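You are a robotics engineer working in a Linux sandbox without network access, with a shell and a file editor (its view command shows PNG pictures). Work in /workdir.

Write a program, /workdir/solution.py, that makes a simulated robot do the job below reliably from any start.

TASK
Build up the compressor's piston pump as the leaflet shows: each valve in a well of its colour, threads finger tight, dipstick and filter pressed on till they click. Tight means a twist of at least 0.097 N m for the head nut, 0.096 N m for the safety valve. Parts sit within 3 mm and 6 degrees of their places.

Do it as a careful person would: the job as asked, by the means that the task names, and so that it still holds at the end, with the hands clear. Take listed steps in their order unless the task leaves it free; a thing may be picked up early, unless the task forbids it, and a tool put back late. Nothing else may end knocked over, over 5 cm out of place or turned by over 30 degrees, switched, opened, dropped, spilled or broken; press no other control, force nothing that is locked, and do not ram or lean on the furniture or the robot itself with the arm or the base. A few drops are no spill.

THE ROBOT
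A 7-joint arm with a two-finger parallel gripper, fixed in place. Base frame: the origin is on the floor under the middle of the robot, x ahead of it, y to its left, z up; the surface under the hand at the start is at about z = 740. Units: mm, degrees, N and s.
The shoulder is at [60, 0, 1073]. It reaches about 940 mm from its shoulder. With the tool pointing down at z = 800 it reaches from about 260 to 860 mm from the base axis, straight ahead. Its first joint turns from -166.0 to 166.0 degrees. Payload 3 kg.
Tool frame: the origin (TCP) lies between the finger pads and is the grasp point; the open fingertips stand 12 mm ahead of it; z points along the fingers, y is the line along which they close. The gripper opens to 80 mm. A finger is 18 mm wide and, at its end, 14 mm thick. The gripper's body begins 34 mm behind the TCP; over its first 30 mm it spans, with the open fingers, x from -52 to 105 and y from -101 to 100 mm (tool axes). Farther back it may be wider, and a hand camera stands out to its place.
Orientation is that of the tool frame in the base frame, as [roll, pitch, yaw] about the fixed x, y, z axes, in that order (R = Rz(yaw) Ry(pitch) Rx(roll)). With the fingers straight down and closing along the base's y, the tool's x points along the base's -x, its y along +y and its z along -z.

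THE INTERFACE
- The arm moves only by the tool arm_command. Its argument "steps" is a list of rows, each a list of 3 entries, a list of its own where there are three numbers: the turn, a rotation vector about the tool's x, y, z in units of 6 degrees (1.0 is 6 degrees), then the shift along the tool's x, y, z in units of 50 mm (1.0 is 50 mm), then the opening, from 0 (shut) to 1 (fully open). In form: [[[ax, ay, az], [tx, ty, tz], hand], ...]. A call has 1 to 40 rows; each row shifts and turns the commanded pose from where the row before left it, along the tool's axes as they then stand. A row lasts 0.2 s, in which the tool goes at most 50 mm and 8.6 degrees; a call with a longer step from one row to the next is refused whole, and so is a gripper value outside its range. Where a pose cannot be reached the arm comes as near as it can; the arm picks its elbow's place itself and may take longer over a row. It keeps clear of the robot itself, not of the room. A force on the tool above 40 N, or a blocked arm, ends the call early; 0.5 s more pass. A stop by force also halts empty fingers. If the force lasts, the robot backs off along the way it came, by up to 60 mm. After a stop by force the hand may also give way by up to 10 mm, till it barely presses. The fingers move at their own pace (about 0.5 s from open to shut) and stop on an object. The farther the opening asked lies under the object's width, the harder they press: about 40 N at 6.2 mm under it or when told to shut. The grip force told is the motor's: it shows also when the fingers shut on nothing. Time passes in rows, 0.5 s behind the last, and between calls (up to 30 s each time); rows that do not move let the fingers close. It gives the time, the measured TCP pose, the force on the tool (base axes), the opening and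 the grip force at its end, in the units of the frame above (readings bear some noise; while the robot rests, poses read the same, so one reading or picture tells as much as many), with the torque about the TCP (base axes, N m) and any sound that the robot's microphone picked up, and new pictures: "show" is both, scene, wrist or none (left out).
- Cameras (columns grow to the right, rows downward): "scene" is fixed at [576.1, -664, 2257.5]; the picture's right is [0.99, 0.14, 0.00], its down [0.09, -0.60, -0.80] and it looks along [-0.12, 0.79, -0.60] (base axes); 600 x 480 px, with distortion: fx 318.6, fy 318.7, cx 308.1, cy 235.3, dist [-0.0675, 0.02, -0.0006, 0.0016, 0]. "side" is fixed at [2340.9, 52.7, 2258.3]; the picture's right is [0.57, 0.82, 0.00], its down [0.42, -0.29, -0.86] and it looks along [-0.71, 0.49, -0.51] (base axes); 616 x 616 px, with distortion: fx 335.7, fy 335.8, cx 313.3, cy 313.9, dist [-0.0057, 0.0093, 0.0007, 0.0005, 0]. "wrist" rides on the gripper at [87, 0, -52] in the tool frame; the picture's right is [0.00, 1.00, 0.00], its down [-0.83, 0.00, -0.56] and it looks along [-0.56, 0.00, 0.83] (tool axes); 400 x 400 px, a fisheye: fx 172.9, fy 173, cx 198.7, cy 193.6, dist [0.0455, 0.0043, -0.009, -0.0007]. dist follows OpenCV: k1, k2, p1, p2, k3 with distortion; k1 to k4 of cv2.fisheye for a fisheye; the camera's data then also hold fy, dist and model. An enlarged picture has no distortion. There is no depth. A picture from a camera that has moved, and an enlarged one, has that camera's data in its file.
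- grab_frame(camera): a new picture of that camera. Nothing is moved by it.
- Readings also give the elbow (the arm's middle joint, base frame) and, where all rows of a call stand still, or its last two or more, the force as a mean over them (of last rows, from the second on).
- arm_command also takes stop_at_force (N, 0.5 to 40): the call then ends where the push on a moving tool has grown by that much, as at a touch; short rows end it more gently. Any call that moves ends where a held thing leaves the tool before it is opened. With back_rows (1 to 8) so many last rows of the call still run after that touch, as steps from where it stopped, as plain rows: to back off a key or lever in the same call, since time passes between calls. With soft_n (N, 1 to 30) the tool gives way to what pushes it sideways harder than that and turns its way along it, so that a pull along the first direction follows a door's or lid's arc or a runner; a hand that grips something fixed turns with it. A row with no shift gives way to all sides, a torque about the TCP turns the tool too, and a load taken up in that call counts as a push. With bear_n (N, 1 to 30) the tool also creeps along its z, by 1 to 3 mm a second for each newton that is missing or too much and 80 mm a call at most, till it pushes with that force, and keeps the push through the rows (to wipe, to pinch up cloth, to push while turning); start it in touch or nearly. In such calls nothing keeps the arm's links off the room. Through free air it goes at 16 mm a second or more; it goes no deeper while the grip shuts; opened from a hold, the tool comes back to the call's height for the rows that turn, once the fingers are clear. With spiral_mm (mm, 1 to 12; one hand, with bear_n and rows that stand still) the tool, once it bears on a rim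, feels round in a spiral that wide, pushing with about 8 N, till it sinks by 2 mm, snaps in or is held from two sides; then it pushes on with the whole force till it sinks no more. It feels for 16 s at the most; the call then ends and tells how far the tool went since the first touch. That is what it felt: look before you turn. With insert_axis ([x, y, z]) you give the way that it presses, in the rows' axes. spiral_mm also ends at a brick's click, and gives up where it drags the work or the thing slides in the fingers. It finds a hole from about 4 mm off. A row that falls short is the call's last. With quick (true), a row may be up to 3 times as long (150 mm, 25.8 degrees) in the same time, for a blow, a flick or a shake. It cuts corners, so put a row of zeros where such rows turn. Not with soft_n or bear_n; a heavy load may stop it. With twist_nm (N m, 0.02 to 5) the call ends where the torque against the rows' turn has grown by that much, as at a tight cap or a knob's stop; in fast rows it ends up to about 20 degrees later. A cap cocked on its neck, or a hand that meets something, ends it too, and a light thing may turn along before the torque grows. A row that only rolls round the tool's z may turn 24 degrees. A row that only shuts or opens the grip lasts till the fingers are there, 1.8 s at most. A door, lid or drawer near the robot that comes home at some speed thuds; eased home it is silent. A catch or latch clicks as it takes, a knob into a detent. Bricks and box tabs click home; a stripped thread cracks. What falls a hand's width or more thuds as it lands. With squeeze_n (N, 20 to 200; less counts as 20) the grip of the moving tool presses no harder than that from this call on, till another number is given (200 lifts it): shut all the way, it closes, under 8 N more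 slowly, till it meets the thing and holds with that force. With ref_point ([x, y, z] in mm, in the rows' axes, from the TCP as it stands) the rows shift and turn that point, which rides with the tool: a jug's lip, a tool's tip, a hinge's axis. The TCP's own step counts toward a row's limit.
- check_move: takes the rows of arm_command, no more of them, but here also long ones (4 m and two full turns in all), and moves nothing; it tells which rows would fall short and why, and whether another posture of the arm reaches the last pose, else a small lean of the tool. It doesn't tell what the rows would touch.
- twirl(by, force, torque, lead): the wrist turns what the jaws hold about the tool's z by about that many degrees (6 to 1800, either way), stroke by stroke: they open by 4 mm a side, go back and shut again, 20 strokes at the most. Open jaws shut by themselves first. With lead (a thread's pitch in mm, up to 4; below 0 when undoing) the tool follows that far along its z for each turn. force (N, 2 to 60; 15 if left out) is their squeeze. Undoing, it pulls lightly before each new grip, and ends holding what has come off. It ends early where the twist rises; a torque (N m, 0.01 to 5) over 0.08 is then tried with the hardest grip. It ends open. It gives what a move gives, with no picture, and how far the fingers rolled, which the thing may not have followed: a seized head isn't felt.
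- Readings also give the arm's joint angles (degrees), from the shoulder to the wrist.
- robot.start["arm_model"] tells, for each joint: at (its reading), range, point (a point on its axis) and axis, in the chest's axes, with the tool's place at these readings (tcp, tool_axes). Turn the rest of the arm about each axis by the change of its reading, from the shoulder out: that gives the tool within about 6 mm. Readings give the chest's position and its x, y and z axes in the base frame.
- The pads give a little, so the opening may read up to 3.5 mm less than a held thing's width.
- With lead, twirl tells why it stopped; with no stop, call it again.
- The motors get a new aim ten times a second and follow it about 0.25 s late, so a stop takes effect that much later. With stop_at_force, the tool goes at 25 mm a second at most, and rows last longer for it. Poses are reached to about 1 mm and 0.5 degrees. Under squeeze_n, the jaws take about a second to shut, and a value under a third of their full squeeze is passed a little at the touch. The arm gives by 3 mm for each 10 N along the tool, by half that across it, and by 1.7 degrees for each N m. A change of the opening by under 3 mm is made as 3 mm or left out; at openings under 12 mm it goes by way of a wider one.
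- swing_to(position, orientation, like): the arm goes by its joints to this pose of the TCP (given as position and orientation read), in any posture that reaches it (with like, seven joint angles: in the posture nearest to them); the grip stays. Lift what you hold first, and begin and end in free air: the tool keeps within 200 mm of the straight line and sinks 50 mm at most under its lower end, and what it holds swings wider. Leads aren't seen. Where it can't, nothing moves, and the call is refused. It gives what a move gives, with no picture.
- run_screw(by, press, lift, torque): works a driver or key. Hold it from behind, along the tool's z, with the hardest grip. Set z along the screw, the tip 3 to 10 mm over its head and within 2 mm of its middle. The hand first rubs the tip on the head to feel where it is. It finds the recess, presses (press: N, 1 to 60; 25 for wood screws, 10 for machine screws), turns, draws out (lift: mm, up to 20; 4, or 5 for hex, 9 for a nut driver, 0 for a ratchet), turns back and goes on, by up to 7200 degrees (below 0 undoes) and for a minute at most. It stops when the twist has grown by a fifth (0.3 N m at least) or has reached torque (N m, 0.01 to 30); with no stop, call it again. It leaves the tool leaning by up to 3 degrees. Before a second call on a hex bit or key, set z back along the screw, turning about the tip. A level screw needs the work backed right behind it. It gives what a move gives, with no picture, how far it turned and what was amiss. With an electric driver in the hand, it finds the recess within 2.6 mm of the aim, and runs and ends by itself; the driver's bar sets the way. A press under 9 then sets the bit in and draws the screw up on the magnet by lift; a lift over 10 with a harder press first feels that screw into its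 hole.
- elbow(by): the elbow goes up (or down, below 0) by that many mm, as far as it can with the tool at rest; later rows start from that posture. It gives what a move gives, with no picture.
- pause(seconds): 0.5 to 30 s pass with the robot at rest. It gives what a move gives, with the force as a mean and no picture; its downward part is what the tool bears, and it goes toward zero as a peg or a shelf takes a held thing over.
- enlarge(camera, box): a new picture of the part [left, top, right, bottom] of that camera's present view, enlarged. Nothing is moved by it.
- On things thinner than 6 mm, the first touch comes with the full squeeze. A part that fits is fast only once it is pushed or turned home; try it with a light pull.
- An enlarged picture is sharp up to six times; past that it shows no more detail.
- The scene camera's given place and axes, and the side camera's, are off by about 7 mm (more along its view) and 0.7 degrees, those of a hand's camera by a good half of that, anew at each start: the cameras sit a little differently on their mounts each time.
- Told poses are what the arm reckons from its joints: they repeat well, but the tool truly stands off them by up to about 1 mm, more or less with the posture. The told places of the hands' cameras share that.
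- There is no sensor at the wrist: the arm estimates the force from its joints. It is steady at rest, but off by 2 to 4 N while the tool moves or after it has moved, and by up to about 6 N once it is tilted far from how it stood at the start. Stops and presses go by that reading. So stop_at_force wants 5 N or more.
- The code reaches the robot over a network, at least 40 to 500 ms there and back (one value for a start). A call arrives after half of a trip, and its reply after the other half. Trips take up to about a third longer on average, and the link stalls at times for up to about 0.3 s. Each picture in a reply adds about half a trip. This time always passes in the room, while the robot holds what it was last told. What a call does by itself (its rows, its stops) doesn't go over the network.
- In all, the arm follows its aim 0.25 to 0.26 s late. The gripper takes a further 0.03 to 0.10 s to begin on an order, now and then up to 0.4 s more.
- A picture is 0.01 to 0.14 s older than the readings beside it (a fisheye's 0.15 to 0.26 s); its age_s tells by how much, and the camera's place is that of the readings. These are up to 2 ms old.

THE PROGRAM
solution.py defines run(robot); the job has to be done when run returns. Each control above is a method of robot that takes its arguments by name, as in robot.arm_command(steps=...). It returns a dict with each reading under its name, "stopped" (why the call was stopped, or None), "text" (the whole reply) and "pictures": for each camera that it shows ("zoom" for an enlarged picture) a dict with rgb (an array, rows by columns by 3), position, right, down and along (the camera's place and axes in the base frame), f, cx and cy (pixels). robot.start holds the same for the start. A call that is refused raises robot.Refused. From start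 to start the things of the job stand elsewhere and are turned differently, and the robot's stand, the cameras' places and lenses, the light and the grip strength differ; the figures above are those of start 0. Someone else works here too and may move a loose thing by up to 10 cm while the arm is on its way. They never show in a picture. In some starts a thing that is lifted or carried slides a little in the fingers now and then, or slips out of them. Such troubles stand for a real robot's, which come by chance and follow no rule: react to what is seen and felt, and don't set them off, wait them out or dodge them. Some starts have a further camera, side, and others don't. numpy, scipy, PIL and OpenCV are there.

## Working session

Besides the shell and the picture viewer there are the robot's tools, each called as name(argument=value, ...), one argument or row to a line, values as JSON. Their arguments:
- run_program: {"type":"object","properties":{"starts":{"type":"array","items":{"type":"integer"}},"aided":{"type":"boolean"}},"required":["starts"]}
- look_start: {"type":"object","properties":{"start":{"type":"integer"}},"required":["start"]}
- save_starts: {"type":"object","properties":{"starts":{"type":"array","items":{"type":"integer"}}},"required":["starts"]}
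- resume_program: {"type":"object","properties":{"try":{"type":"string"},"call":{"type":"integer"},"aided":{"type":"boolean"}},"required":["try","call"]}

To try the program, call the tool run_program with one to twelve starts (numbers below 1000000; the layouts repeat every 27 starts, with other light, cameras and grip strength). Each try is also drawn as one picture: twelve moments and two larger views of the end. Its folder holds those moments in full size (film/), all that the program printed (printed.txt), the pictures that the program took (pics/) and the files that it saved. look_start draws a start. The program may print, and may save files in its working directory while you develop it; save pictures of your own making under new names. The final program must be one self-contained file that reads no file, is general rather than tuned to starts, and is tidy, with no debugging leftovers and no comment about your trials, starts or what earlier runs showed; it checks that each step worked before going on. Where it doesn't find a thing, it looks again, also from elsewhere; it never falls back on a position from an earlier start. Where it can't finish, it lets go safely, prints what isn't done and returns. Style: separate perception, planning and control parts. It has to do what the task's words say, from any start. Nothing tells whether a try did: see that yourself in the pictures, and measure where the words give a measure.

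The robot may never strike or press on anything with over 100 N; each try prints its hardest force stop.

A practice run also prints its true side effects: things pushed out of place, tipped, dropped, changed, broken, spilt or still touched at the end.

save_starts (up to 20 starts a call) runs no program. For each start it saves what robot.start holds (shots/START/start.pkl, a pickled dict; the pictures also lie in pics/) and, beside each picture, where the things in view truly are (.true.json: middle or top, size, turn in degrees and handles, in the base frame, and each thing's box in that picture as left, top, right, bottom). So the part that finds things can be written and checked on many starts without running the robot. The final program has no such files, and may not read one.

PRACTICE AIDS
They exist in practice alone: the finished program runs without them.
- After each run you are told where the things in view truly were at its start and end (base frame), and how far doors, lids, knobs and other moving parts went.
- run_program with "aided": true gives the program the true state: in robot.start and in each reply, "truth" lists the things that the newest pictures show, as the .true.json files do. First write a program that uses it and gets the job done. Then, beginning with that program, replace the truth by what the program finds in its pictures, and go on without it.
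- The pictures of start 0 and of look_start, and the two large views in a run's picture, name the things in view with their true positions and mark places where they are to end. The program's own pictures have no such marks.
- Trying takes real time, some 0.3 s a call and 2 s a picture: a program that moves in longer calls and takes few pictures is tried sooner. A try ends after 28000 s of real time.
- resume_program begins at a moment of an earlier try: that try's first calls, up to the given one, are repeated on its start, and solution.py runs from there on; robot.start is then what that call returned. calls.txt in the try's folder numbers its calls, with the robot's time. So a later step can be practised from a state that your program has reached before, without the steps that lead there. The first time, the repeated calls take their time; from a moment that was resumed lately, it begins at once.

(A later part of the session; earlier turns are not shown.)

View /workdir/view/a.png

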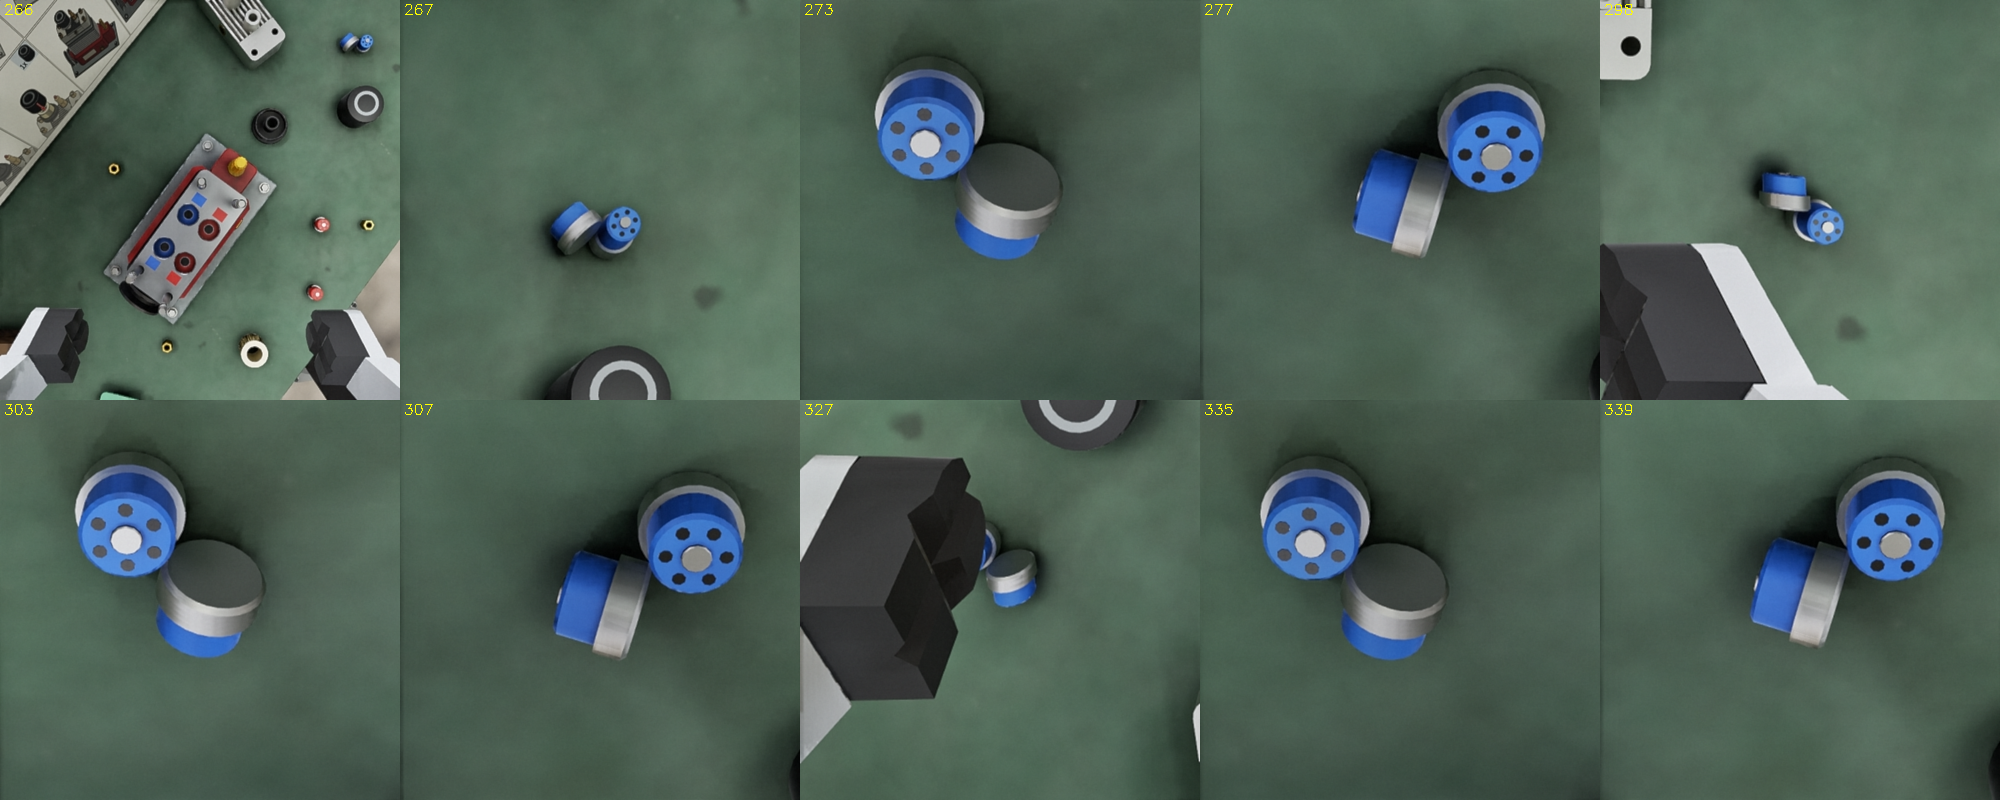

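```bash
cd /workdir && ls && md5sum solution.py final_v3.py && ls src dev && wc -l src/*.py solution.py
```

```text
dev
final_v1.py
final_v2.py
final_v3.py
m205.png
m218.png
pics
runs
shots
solution.py
src
src_old1
src_old10
src_old11
src_old12
src_old2
src_old3
src_old4
src_old5
src_old6
src_old7
src_old8
src_old9
start0
view
60e424143b626e0e6dd3f59c9228edf4  solution.py
60e424143b626e0e6dd3f59c9228edf4  final_v3.py
dev:
ags.py
bad
base0.py
bench.py
bench1.txt
blk.py
build.sh
cal2.pkl
chk.py
cmp.py
col.py
covers.pkl
cv.py
cw.py
d2.py
d3.py
d4.py
det.py
det2.pkl
det2.py
dg.sh
drops.py
e1.py
e2.py
e3.py
e4.py
e5.py
far.py
fast.py
final.sh
fit0.py
fitsall.pkl
fp.py
fp2.py
fs.py
hm.py
ins.py
insp.py
lay.pkl
lf.py
lg.py
lib.py
m1.npy
m1.py
m2.py
m3.py
m4.py
mkdet.py
mklay.py
mkscenes.py
mkstate.py
mo.py
mo1.pkl
mo2.pkl
mont.py
mos.py
ms.py
mv.py
n1.py
n2.py
n3.py
n4.py
n5.py
n6.py
n7.py
n8.py
nb.py
nd.py
nu.py
nw.py
ov.py
plan.py
plan2.py
pq.py
pq2.py
probe.py
prof.py
rich.py
rp.py
s1.py
s2.py
s3.py
sc.py
scenes.pkl
scenes2.pkl
sheet.py
slips.py
state.py
stops.py
sub.py
sv.py
sv2.py
t1.py
t2.py
t3.py
t4.py
t5.py
t6.py
t7.py
t8.py
t9.py
table.py
tools.py
tr.py
upto.py
v.py
va.py
vb.py
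vf.py
w.py
w2.py
w3.py
w4.py
w5.py
we.py
we2.py
why.py
wire.py
wrapper.py
x0.py
x1.py
x10.py
x11.py
x12.py
x13.py
x14.py
x2.py
x3.py
x4.py
x5.py
x6.py
x7.py
x8.py
x9.py
xa.py
xbase.py
xd.py
xf.py
xg.py
xh.py
xr.py
xv.py

src:
a_geometry.py
b_shapes.py
c_models.py
c_q_kinds.py
d_perception.py
d_spot.py
d_z_scene.py
e_planning.py
f_control.py
g_scout.py
h_hand.py
i_job.py
   105 src/a_geometry.py
   181 src/b_shapes.py
   114 src/c_models.py
   133 src/c_q_kinds.py
   211 src/d_perception.py
   116 src/d_spot.py
   194 src/d_z_scene.py
   612 src/e_planning.py
   207 src/f_control.py
   228 src/g_scout.py
   231 src/h_hand.py
   201 src/i_job.py
  2512 solution.py
  5045 total
```

```bash
cd /workdir && cat src/d_z_scene.py
```

```text
@dataclass(eq=False)
class Thing(Body):
    kind: Kind

    def measure(self, pictures, reach, yaw, others, tilt=0.0):
        """Fits the thing's edges, on the level unless it may tilt. Returns pose and agreement."""
        if self.kind.period == ROUND and abs(self.pose.R[2, 2]) > 0.99:
            yaw = 0
        return locate(self, pictures, (reach, reach, tilt / 3, tilt, tilt, yaw), others, Pose(self.middle))

    def check_ends(self, pictures):
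        """Turns a nut's pose over if close pictures show that its countersink is at the other end."""
        over, votes = Pose(10 * Z, turn(180 * X)), []
        for picture in pictures if self.kind is NUT_KIND else ():
            pose = refine(Body(NUT_OUTSIDE, self.pose), [picture], (0.5, 0.5, 0.5, 3, 3, 3))[0]
            for end, is_underside in ((pose, True), (pose @ over, False)):
                if unit(end.p - picture.camera.p) @ end.R[:, 2] > 0.55:
                    pixels = picture.project(end @ np.array([circle(4.7, 0), circle(5.4, 0)]))
                    inner, outer = np.log(sample(picture.smooth, pixels) + 20)
                    votes.append(is_underside != (np.median(np.abs(inner - outer).mean(1)) > 0.13))
        is_wrong = sum(votes) > len(votes) / 2
        if is_wrong:
            self.pose = self.pose @ over
        return is_wrong


def make_out(kind, looks, views, level, near, scene):
    """How well a further thing of this kind fits these views near a point, and the thing as it fits best.

    In one view it is taken to rest at the level; in several it may also lean, or lie higher.
    """
    pictures, rated = [view.picture for view in views], []

    def rate(look, guess, tilt):
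        thing, spin = Thing(kind.shape, guess, kind), 30 if look.period == 60 else max(5, 300 / look.size)
        thing.pose, agreement = thing.measure(pictures, 3, spin, scene.bodies(), tilt)
        is_possible = thing.middle[2] > level - 4.5 and not scene.rules_out(thing)
        return is_possible * agreement * likeness_in(views, look, thing.pose) * (0.9 if tilt else 1), thing, look

    for look in looks:
        def is_open(points):
            return ((apart(points, near) < look.size / 2 + 20)
                    & ~scene.covers(points + 3 * Z, pictures[0].camera.p))
        yaws = range(0, 360, 45 if look.size < 25 else 180) if look.period == 360 else [0]
        for _, seen in views[0].spot(look, level, 1, is_open):
            frame = seen @ look.resting.inverse()
            guesses = [frame @ Pose.level((0, 0, 0), yaw) @ look.resting for yaw in yaws]
            resting = [rate(look, guess, 0) for guess in guesses]
            rated += resting
            if len(views) > 1:
                best = sorted(zip(resting, guesses), key=lambda pair: -pair[0][0])[:2]
                rated += [rate(look, settle(views, look, guess), 6) for _, guess in best]
    for _ in range(2 if rated and len(views) > 1 else 0):
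        _, thing, look = max(rated, key=lambda entry: entry[0])
        rated.append(rate(look, thing.pose, 12))
    return max(rated, key=lambda entry: entry[0], default=(0.0, None))[:2]


def make_out_tumbled(kind, pictures, near, scene):
    """Like make_out, but by its edges alone, for a round thing that may lie any way up."""
    rated, middle = [], (kind.shape.low + kind.shape.high) / 2
    for tilt in (0, 20, 75, 100, 125, 155, 180):
        for azimuth in np.linspace(0, 360, 1 + int(10 * np.sin(np.radians(tilt))), endpoint=False):
            thing = Thing(kind.shape, Pose(near, turn(tilt * heading(azimuth))) @ Pose(-middle), kind)
            thing.pose, agreement = thing.measure(pictures, 3, 0, scene.bodies(), 14)
            rated.append((0.0 if scene.rules_out(thing) else agreement - 0.2, thing))
    return max(rated, key=lambda pair: pair[0])


def block_under(valve, view, level):
    """The drilled block in which a safety valve stands, turned as a view shows it."""
    places = dots([valve.pose.p[0]], [valve.pose.p[1]], 0) + np.outer(range(0, 360, 6), Z)
    scores, rated = view.match(BLOCK_LOOK, places, level), []
    for place in places[np.argsort(-scores)[:8]]:
        guess = Body(BLOCK, Pose.level((*place[:2], level), place[2]))
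        pose, agreement = refine(guess, [view.picture], (2, 2, 0, 0, 0, 3), [valve])
        rated.append((agreement * likeness_in([view], BLOCK_LOOK, pose), pose))
    return Body(BLOCK, max(rated, key=lambda pair: pair[0])[1])


class Scene:
    """What is known to be where. Its maps have the robot in their middle."""

    CELL, SIZE = 2.5, 1000

    def __init__(self):
        self.level = 740.0  # the bench's top
        self.colour = None  # the bench's colour
        self.bench = np.zeros((self.SIZE, self.SIZE), np.uint8)  # where the bench has been seen
        self.pump = None
        self.fixtures = [Body(Shape([post(115, 0, 1200)]), Pose(SHOULDER * (1, 1, 0)))]
        self.loose, self.fitted = [], []
        self.strayed = set()  # the kinds of which a thing has fallen or been moved

    def bodies(self, without=None):
        return [body for body in self.fixtures + self.loose + self.fitted if body is not without]

    def of_kind(self, kind):
        return [thing for thing in self.loose if thing.kind is kind]

    def lacks(self, kind):
        return sum(thing.kind is kind for thing in self.loose + self.fitted) < kind.count

    def covers(self, points, eye, without=None):
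        """Tells for each point whether a known body stands there, or between it and the eye."""
        return np.any([body.hides(points, eye) for body in self.bodies(without)], axis=0)

    def knows(self, thing, eye):
        """Whether a known thing of the same kind is in line with this one, as seen from the eye."""
        ray = unit(eye - thing.middle)
        return any(other.kind is thing.kind and np.linalg.norm(np.cross(other.middle - thing.middle, ray)) < 9
                   for other in self.loose + self.fitted)

    def rules_out(self, thing):
        """Whether a thing would be within the pump's body or its valve plate, or is a known one."""
        middle = np.r_[thing.middle[:2], max(thing.middle[2], self.level + 3)]
        return (middle[2] < self.pump.pose.p[2] and self.pump.distance(middle[None])[0] < 0
                or any(part.distance(middle[None])[0] < -0.7 for part in self.fitted if part.kind is PLATE_KIND)
                or self.knows(thing, middle + Z))

    def displaced_by(self, thing):
        return [other for other in self.loose if thing.distance(other.middle[None])[0] < 0]

    def add(self, thing):
        """Takes in a thing, in place of any that were mere spots on it or that it has knocked away."""
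        for other in self.displaced_by(thing):
            self.loose.remove(other)
            if thing.kind in self.strayed:
                self.strayed.add(other.kind)
        self.loose.append(thing)
        if thing.kind in GASKET_KINDS and thing.pose.tilt < 3 and abs(thing.bottom - self.level - 14) < 3:
            self.fixtures.append(Body(GASKET_REST, thing.pose))

    def forget(self, thing):
        self.loose.remove(thing)
        self.strayed.add(thing.kind)

    def replace(self, shape, *bodies):
        """Puts these fixtures in place of those that have this shape."""
        self.fixtures = [body for body in self.fixtures if body.shape is not shape] + list(bodies)

    def room(self, points, enough, without=None):
        """The least distance from any body to any of these points, up to what is enough."""
        low, high = points.min(0) - enough, points.max(0) + enough
        return min((body.room(points, enough) for body in self.bodies(without)
                    if np.linalg.norm(body.pose.p - np.clip(body.pose.p, low, high)) < body.shape.radius),
                   default=enough)

    def cells(self, points):
        return points[:, :2] / self.CELL + self.SIZE / 2

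    def map_bench(self, view):
        pixels = view.picture.centre + dots((-90, 90), (-90, 90), 0)[:, :2]
        cells = self.cells(view.picture.on_level(pixels, self.level))
        warp = cv2.getPerspectiveTransform(np.float32(pixels), np.float32(cells))
        bare = cv2.erode(np.uint8(view.bare), np.ones((5, 5)))
        self.bench |= cv2.warpPerspective(bare, warp, self.bench.shape, flags=cv2.INTER_NEAREST)


class Relief:
    """Maps of a scene: how high things stand, each made wider by a margin, and the free bench."""

    def __init__(self, scene, without, margin=0.0):
        self.scene, self.heights = scene, np.full(scene.bench.shape, scene.level, np.float32)
        outlines = [body.pose @ solid.skin(8 if solid.is_round else np.inf)
                    for body in scene.bodies(without) for solid in body.shape.solids]
        for points in sorted(outlines, key=lambda points: points[:, 2].max()):
            hull = cv2.convexHull(np.int32(np.round(scene.cells(points))))
            cv2.fillConvexPoly(self.heights, hull, points[:, 2].max())
        is_empty = self.heights < scene.level + 0.5
        bench = cv2.morphologyEx(scene.bench | ~is_empty, cv2.MORPH_CLOSE, np.ones((35, 35)))
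        self.inland, self.free = (cv2.distanceTransform(area, cv2.DIST_L2, 3) * scene.CELL
                                  for area in (bench, bench * is_empty))
        width = 2 * round(margin / scene.CELL) + 1
        self.heights = cv2.dilate(self.heights, cv2.getStructuringElement(cv2.MORPH_ELLIPSE, (width, width)))

    def read(self, table, points):
        columns, rows = np.int32(np.clip(np.round(self.scene.cells(points)), 0, self.scene.SIZE - 1)).T
        return table[rows, columns]

    def room(self, points):
        """How far the bare bench extends round each point."""
        return self.read(self.free, points)

    def risk(self, points):
        """A measure of how likely a part that falls at each point is to hit something or to leave the bench."""
        return (np.clip(1 - self.room(points) / 70, 0, 1)
                + np.clip(1 - self.read(self.inland, points) / 230, 0, 1))

    def depth(self, points):
        """How far these points have to be lifted till all are clear."""
        return np.max(self.read(self.heights, points) - points[:, 2])
```

```bash
cd /workdir && cat src/g_scout.py src/d_spot.py
```

```text
class Scout:
    """Takes the hand camera where it has to look, and keeps the scene up to date."""

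    WIDE = (99, 90, 299, 290)
    FINGERS = (105, 170, 295, 340)
    ROUND_THE_PUMP = [(-390, -110), (-390, 130), (-130, 150), (-130, -140),
                      (130, -140), (130, 150), (390, 130), (390, -110)]
    FARTHER_OUT = [(600, 0), (260, 0), (0, 120), (0, -120), (-260, 0), (-600, 0)]
    SURE, LIKELY, POSSIBLE = 0.45, 0.35, 0.25  # how well a thing has to fit its pictures

    def __init__(self, arm, eye, scene, planner):
        self.arm, self.eye, self.scene, self.planner = arm, eye, scene, planner
        self.doubts = []  # things that were made out but poorly, each with how well it fitted
        self.misses = []  # things that were not there when the hand came for them

    def view(self, picture):
        return View(picture, self.scene.colour, self.scene.level)

    def go_to(self, tool):
        """Takes the open hand to a pose, feeling its way down. Returns whether it got there."""
        self.arm.rise()
        if self.arm.opening_aim < FULL_OPENING:
            self.arm.set_opening(FULL_OPENING)
        try:
            self.arm.travel(tool, stop_at_force=12)
        except Trouble:
            return False
        return True

    def overlook(self, target, twist=0.0):
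        """A wide picture of the bench round a point, or None where the arm cannot get one."""
        spot = polar_pose(bearing(target - SHOULDER), np.clip(radius_of(target), 400, 850), self.scene.level)
        tool = self.planner.viewpoint(spot.p, self.eye.mount, twist)
        return self.eye.zoom(self.WIDE) if tool and self.go_to(tool) else None

    def close_pictures(self, thing, margin):
        return [self.eye.look(thing.corners(), margin)
                for tool in self.planner.closeups(thing) if self.go_to(tool)]

    def find_pump(self):
        """Finds the pump, and with it the bench's height and how the camera sits on the hand."""
        middle = bearing(self.arm.pose.p - SHOULDER) / 2
        angles = sorted(range(-60, 121, 20), key=lambda angle: abs(angle - middle))
        for radius, angle in itertools.product((600, 790, 430), angles):
            picture = self.overlook(polar_pose(angle, radius, 0).p)
            if picture is None:
                continue
            self.eye.mount = rough_mount(self.eye.zoom(self.FINGERS))[0]
            picture.camera = picture.tool @ self.eye.mount
            if any(map(self.close_in_on_pump, self.pump_poses(picture, 0.4))):
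                return
        raise Trouble("the pump was not found")

    def pump_poses(self, picture, least):
        """The poses that the pump may have, by the red of its crankcase; the likeliest first."""
        self.scene.colour = bench_colour(picture)
        found = self.view(picture).spot(PUMP_KIND.looks[0], self.scene.level, 2, vivid=0.7)
        return [pose for likeness, pose in found if likeness > least]

    def close_in_on_pump(self, hint):
        """Looks straight down on where the pump seems to be. Returns whether it was measured there."""
        picture = self.overlook(hint.p)
        poses = self.pump_poses(picture, 0.6)[:1] if picture else []
        fits = [locate(Body(PUMP, guess), [picture], (12, 12, 3, 0, 0, 5), slack=2.5)
                for pose in poses for guess in alike(pose, 180)]
        fits.sort(key=lambda fit: -fit[1])
        return any(self.measure_pump(pose) for pose, agreement in fits if agreement > 0.4)

    def measure_pump(self, pose):
        """Looks at the pump from four sides. Returns whether it is there and faces that way."""
        fingers = [self.eye.look(self.arm.pose @ (dots((-9, 9), (40 * side, 54 * side), 3) + z * Z), 4)
                   for side in (1, -1) for z in [np.array([[-9], [9], [9], [-9]])]]
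        outline = pose @ np.vstack([dots((-70, 70), (-30, 30), 0), dots((-70, 70), (-30, 30), 50), OIL_HOLE])
        pictures = [self.eye.look(outline)
                    for azimuth in bearing(pose.p - SHOULDER) + np.array([-50, 20, 90, 160])
                    if self.go_to(Pose(pose.p + 175 * Z + 35 * heading(azimuth), fingers_down(azimuth)))]
        if len(pictures) < 2:
            return False
        pose = locate(Body(PUMP, pose), pictures, (4, 4, 5, 0, 0, 2))[0]
        mount, pose, agreement = calibrate(self.eye.mount, pose, fingers, pictures)
        reversed_agreement = refine(Body(PUMP, alike(pose, 180)[1]), pictures, (1, 1, 1, 0, 0, 1))[1]
        tag('pumpag', ag=agreement[:len(pictures)].mean(), rev=reversed_agreement)
        if agreement[:len(pictures)].mean() < max(0.5, reversed_agreement):
            return False
        self.eye.mount, self.scene.level = mount, pose.p[2] - DECK_HEIGHT
        self.scene.pump = Body(PUMP, pose)
        self.scene.fixtures.append(self.scene.pump)
        return True

    def is_new(self, thing, eye):
        """Whether a thing is lacking, and is not a known one seen again."""
        scene = self.scene
        return (scene.lacks(thing.kind) and not scene.knows(thing, eye)
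                and not scene.covers(thing.middle[None] + 2.5 * Z, eye)[0])

    def looks_of(self, kind):
        return kind.looks if kind in self.scene.strayed or kind is LEAFLET_KIND else kind.looks[:1]

    def sightings(self, view, kinds, level):
        """What seems to show of these kinds at a level, the likeliest first."""
        scene, eye = self.scene, view.picture.camera.p

        def is_open(look, points):
            gaps = [body.distance(points * (1, 1, 0) + level * Z) for body in (scene.pump, *scene.fitted)]
            is_borne = level == scene.level or np.min(gaps, axis=0) < look.size / 2 + 5
            return is_borne & (apart(points, SHOULDER) < 960 + look.size) & ~scene.covers(points + 3 * Z, eye)
        found = [(likeness, Thing(kind.shape, pose, kind)) for kind in kinds for look in self.looks_of(kind)
                 for likeness, pose in view.spot(look, level, kind.count + 2, functools.partial(is_open, look))
                 if likeness > (0.55 if kind in scene.strayed else 0.72)]
        return sorted(found, key=lambda pair: -pair[0])

    def examine(self, target, twist, levels):
        """Looks at these levels round a point for the things whose places are not known."""
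        scene, picture = self.scene, self.overlook(target, twist)
        if picture is None:
            return
        view, eye, strays, tried = self.view(picture), picture.camera.p, [], []
        scene.map_bench(view)
        for level in levels:
            kinds = [kind for kind in BENCH_KINDS
                     if scene.lacks(kind) and (level == scene.level or kind in scene.strayed)]
            for likeness, thing in self.sightings(view, kinds, level):
                kind, middle = thing.kind, thing.middle
                if not self.is_new(thing, eye) or any(
                        other.kind is kind and np.linalg.norm(other.middle - middle) < 10 for other in tried):
                    continue
                if kind is LEAFLET_KIND:
                    behind = scene.pump.pose.inverse() @ thing.pose
                    if likeness > 0.87 and behind.p[1] > 100 and abs(behind.yaw) < 20:
                        scene.add(thing)
                    continue
                tried.append(thing)
                zoom = self.view(self.eye.look(thing.corners(), 14))
                fit, thing = make_out(kind, self.looks_of(kind), [zoom], level, middle, scene)
                tag('confirm', kind=kind.name, wide=likeness, fit=fit, at=middle, level=level)
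                if kind in scene.strayed and fit > 0.6 * self.POSSIBLE:
                    strays.append((fit, thing, level))
                else:
                    self.take_in(fit, thing, view)
        for fit, thing, level in sorted(strays, key=lambda stray: -stray[0])[:3]:
            if self.is_new(thing, eye):
                self.take_in(*self.study(fit, thing, level), view)

    def study(self, fit, thing, level):
        """Makes a thing out anew from close by, where the arm can get there."""
        kind, pictures = thing.kind, self.close_pictures(thing, 30)
        if pictures:
            views = [self.view(picture) for picture in pictures]
            fit, thing = make_out(kind, kind.looks, views, level, thing.middle, self.scene)
            if thing:
                thing.check_ends(pictures)
        return fit, thing

    def look_into_wells(self, kind):
        """Looks whether a valve has dropped into one of the empty wells."""
        scene = self.scene
        plate = next((part for part in scene.fitted if part.kind is PLATE_KIND), None)
        if plate is None or kind.shape is not VALVE:
            return
        pictures = self.close_pictures(Body(Shape([block(62, 48, 4, 20)]), plate.pose), 4)
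        for well in (plate.pose @ (x, y, 13) for x, y in WELLS if pictures):
            if scene.lacks(kind) and not scene.covers(well[None], well + Z)[0]:
                self.take_in(*make_out_tumbled(kind, pictures, well, scene), None)

    def take_in(self, fit, thing, view):
        """Adds a thing that shows in a view to the scene or to the doubts, as well as it fits."""
        if thing is None:
            return
        fit -= 0.1 * sum(miss.kind is thing.kind and np.linalg.norm(miss.middle - thing.middle) < 5
                         for miss in self.misses)
        if fit > (self.LIKELY if thing.kind in self.scene.strayed else self.SURE):
            self.accept(thing, view)
        elif fit > self.POSSIBLE:
            self.doubts.append((fit, thing, view))

    def accept(self, thing, view):
        scene = self.scene
        scene.add(thing)
        if thing.kind is SAFETY_KIND and thing.pose.tilt < 10 and abs(thing.bottom - scene.level - 31) < 8:
            scene.replace(BLOCK, block_under(thing, view, scene.level))

    def search(self, kinds, near=None, levels=()):
        """Looks till nothing of these kinds lacks: near a point, at these levels on the pump, and all over.

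        What is still lacking then is taken to be the likeliest of the things that were in doubt.
        """
        scene, self.doubts = self.scene, []
        bench, pump = [scene.level], scene.pump.pose
        spots = [pump @ (x, y, 0) for x, y in self.ROUND_THE_PUMP]
        looks = []
        if near is not None:
            spots.sort(key=lambda spot: apart(spot, near))
            looks = [(self.examine, near, twist, bench) for twist in (0, 135)]
            place = 0 if apart(near, pump.p) < 70 else 2
            looks[place:place] = [(self.examine, pump.p, twist, levels) for twist in (0, 135)]
            looks.append((self.look_into_wells, kinds[0]))
        farther = [pump @ (x, y, 0) for x, y in self.FARTHER_OUT]
        looks += [(self.examine, spot, 0, bench) for spot in spots + farther]
        looks += [(self.examine, spot, 135, bench) for spot in spots]
        for look, *arguments in looks:
            if any(map(scene.lacks, kinds)):
                look(*arguments)
        for _, thing, view in sorted(self.doubts, key=lambda doubt: -doubt[0]):
            if self.is_new(thing, thing.middle + 3 * Z) and not scene.displaced_by(thing):
                self.accept(thing, view)

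    def inspect(self, part, step, seat):
        """Measures where a part that was let go in its seat has come to sit. Returns whether it could."""
        picture = self.eye.look(part.corners(), 10)
        pose, agreement = locate(part, [picture], (1, 1, 4, 2, 2, step.spin), self.scene.bodies(part))
        tag('inspect', off=np.r_[(seat.inverse() @ pose).p, pose.tilt], agreement=agreement)
        return agreement > 0.5 and step.height_in(seat, pose) <= SEATED or self.look_round_seat(part, step)

    def look_round_seat(self, part, step):
        """Measures from two sides a part that is in its seat or caught over it. Returns whether it could."""
        pictures, others = self.close_pictures(part, 16), self.scene.bodies(part)
        guesses = [(0, 2), *[(height, 15) for height in np.arange(3, step.entry + 3, 8)]]
        fits = [locate(Body(part.shape, part.pose.shifted(height * Z)), pictures,
                       (2, 2, 6, tilt, tilt, step.spin), others) for height, tilt in guesses]
        agreement, pose = best_of((agreement, pose) for pose, agreement in fits
                                  if agreement > 0.5 and pose.p[2] > part.pose.p[2] - 3)
        tag('inspect', off=np.r_[(part.pose.inverse() @ (pose or part.pose)).p, (pose or part.pose).tilt], agreement=agreement or 0)
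        if pose:
            part.pose = pose
            part.check_ends(pictures)
        return pose is not None


def tones_of(colours):
    """How pink, how warm and how bright colours are, with the camera's soft highlights undone."""
    red, green, blue = np.moveaxis(np.log(0.03 - np.log(1 - np.float32(colours) / 290)), -1, 0)
    return np.stack([(red + blue) / 2 - green, (red - blue) / 2, (red + green + blue) / 3], -1)


def bench_colour(picture):
    colours = picture.smooth[::4, ::4].reshape(-1, 3)
    pinkness = tones_of(colours)[:, 0]
    return np.median(colours[pinkness < np.percentile(pinkness, 10) + 0.06], axis=0)


def power(table):
    return np.einsum("hnc,hnc->h", table, table) / table.shape[1]


class View:
    """A picture in tones, taken against the bench as it is lit round each place."""

    WEIGHTS = np.float32([2.0, 1.0, 0.4])

    def __init__(self, picture, bench, level):
        self.picture = picture
        size = picture.rgb.shape[1::-1]
        small = cv2.resize(picture.smooth, None, fx=0.25, fy=0.25, interpolation=cv2.INTER_AREA)
        grid = np.mgrid[2:size[1]:4, 2:size[0]:4][::-1].transpose(1, 2, 0)
        clear = ~picture.hand.hides(picture.on_level(grid.reshape(-1, 2), 0), picture.camera.p)
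        clear = np.float32(clear.reshape(grid.shape[:2]))
        off = np.abs(tones_of(small) - tones_of(bench))
        is_bench = (clear * (off[..., 0] < 0.1) * (off[..., 1] < 0.3))[..., None]
        share = cv2.GaussianBlur(is_bench, (0, 0), 6)[..., None]
        filling = (cv2.GaussianBlur(small * is_bench, (0, 0), 6) + 0.02 * bench) / (share + 0.02)
        width = 2 * int(min(15 * picture.focal / (picture.camera.p[2] - level), 49)) + 1
        light = cv2.medianBlur(np.uint8(np.where(is_bench, small, filling)), width)
        self.clear = np.float32(cv2.resize(clear, size) > 0.9)
        self.tones = ((tones_of(picture.smooth) - cv2.resize(tones_of(light), size))
                      * self.WEIGHTS * self.clear[..., None])
        self.bare = self.clear * (np.linalg.norm(self.tones * (1, 1, 0.4), axis=2) < 0.2).astype(np.float32)

    def at(self, image, points):
        """One of this view's images at a table of points; zero where they are out of view."""
        pixels = self.picture.project(points).astype(np.float32)
        return cv2.remap(image, pixels[..., 0], pixels[..., 1], cv2.INTER_LINEAR)

    def likeness(self, look, positions, axes, stride=1):
        """How well a look fits, up to 1, with its frame at each of these positions and axes."""
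        wanted = np.float32([PAINTS[paint] for paint in look.paints[::stride]]) * self.WEIGHTS
        points, around = (positions[:, None] + points[::stride] @ axes.transpose(0, 2, 1)
                          for points in (look.points, look.around))
        seen, beside = self.at(self.tones, points), self.at(self.tones, around)
        strength = (wanted ** 2).sum() / len(wanted)
        shared = np.einsum("hnc,nc->h", seen, wanted) / len(wanted)
        clutter = (np.maximum(beside @ unit(wanted[0]), 0) ** 2).mean(1) + 0.1 * power(beside)
        clutter += strength * (1 - self.at(self.clear, around).mean(1))
        cosine = shared / np.sqrt(strength * (power(seen) + clutter) + 1e-9)
        return cosine * np.interp(shared / strength, (0, 0.5, 1.8, 4), (0, 1, 1, 0))

    def match(self, look, places, level, stride=1):
        """The likeness of a look at each of these places: rows of x, y and yaw."""
        positions = np.c_[places[:, :2], np.full(len(places), level)]
        return self.likeness(look, positions, turn(np.outer(places[:, 2], Z)), stride)

    def spot(self, look, level, count=3, wanted=None, vivid=0.35):
        """Where a look shows at this level: likenesses and poses.

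        Its first paint has to show at least this vividly, and the places may be limited by a test.
        """
        rng, tone = np.random.default_rng(0), PAINTS[look.paints[0]] * self.WEIGHTS
        along = self.tones @ unit(tone)
        pixels = np.argwhere((along > vivid * np.linalg.norm(tone))
                             & (along > 0.75 * np.linalg.norm(self.tones, axis=2)))[:, ::-1]
        anchors = self.picture.on_level(pixels, level + look.points[0, 2])
        cell = np.clip(look.size / 15, 1.3, 6)
        anchors = anchors[np.unique(np.round(anchors[:, :2] / cell) @ (1, 1e5), return_index=True)[1]]
        if wanted:
            anchors = anchors[wanted(anchors)]
        yaws = np.arange(0, look.period if look.period > 60 else 1, np.clip(1200 / look.size, 3, 20))
        anchors = rng.permutation(anchors)[:30000 // len(yaws)]
        places = np.vstack([np.c_[(anchors - turn(yaw * Z) @ look.points[0])[:, :2],
                                  np.full(len(anchors), yaw)] for yaw in yaws])
        if not len(places):
            return []
        rough = self.match(look, places, level, stride=1 + len(look.points) // 20)
        places = places[np.argsort(-rough)[:1000]]
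        scores, found = self.match(look, places, level), []
        while len(found) < count and scores.max() > 0.35:
            best = places[np.argmax(scores)]
            scores[np.hypot(*(places - best)[:, :2].T) < max(look.size / 2, 10)] = 0
            for spread in (1.0, 0.5, 0.25):
                steps = rng.normal(0, spread, (120, 3)) * (cell, cell, 500 / look.size * (len(yaws) > 1))
                near = self.match(look, best + steps, level)
                best = best + steps[np.argsort(near)[-8:]].mean(0)
            found.append((near.max(), Pose.level((*best[:2], level), best[2]) @ look.resting))
        return sorted(found, key=lambda item: -item[0])


def likeness_in(views, look, pose):
    """How well a thing with this pose has this look in these views."""
    frame = pose @ look.resting.inverse()
    return np.mean([view.likeness(look, frame.p[None], frame.R[None])[0] for view in views])


def settle(views, look, pose):
    """The pose near this one, lifted and tilted as need be, in which a look fits all views best."""
    rng, frame = np.random.default_rng(0), pose @ look.resting.inverse()
    spread = np.array([5, 5, 8, 12, 12, 12])
    mean, scatter = np.zeros(6), np.diag(spread ** 2)
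    for _ in range(8):
        steps = rng.multivariate_normal(mean, scatter, 300)
        scores = sum(view.likeness(look, frame.p + steps[:, :3], turn(steps[:, 3:]) @ frame.R)
                     for view in views) - 0.01 * ((steps / spread) ** 2).sum(1)
        best = steps[np.argsort(scores)[-30:]]
        mean, scatter = best.mean(0), 1.5 * np.cov(best.T)
    return Pose(frame.p + mean[:3], turn(mean[3:]) @ frame.R) @ look.resting
```

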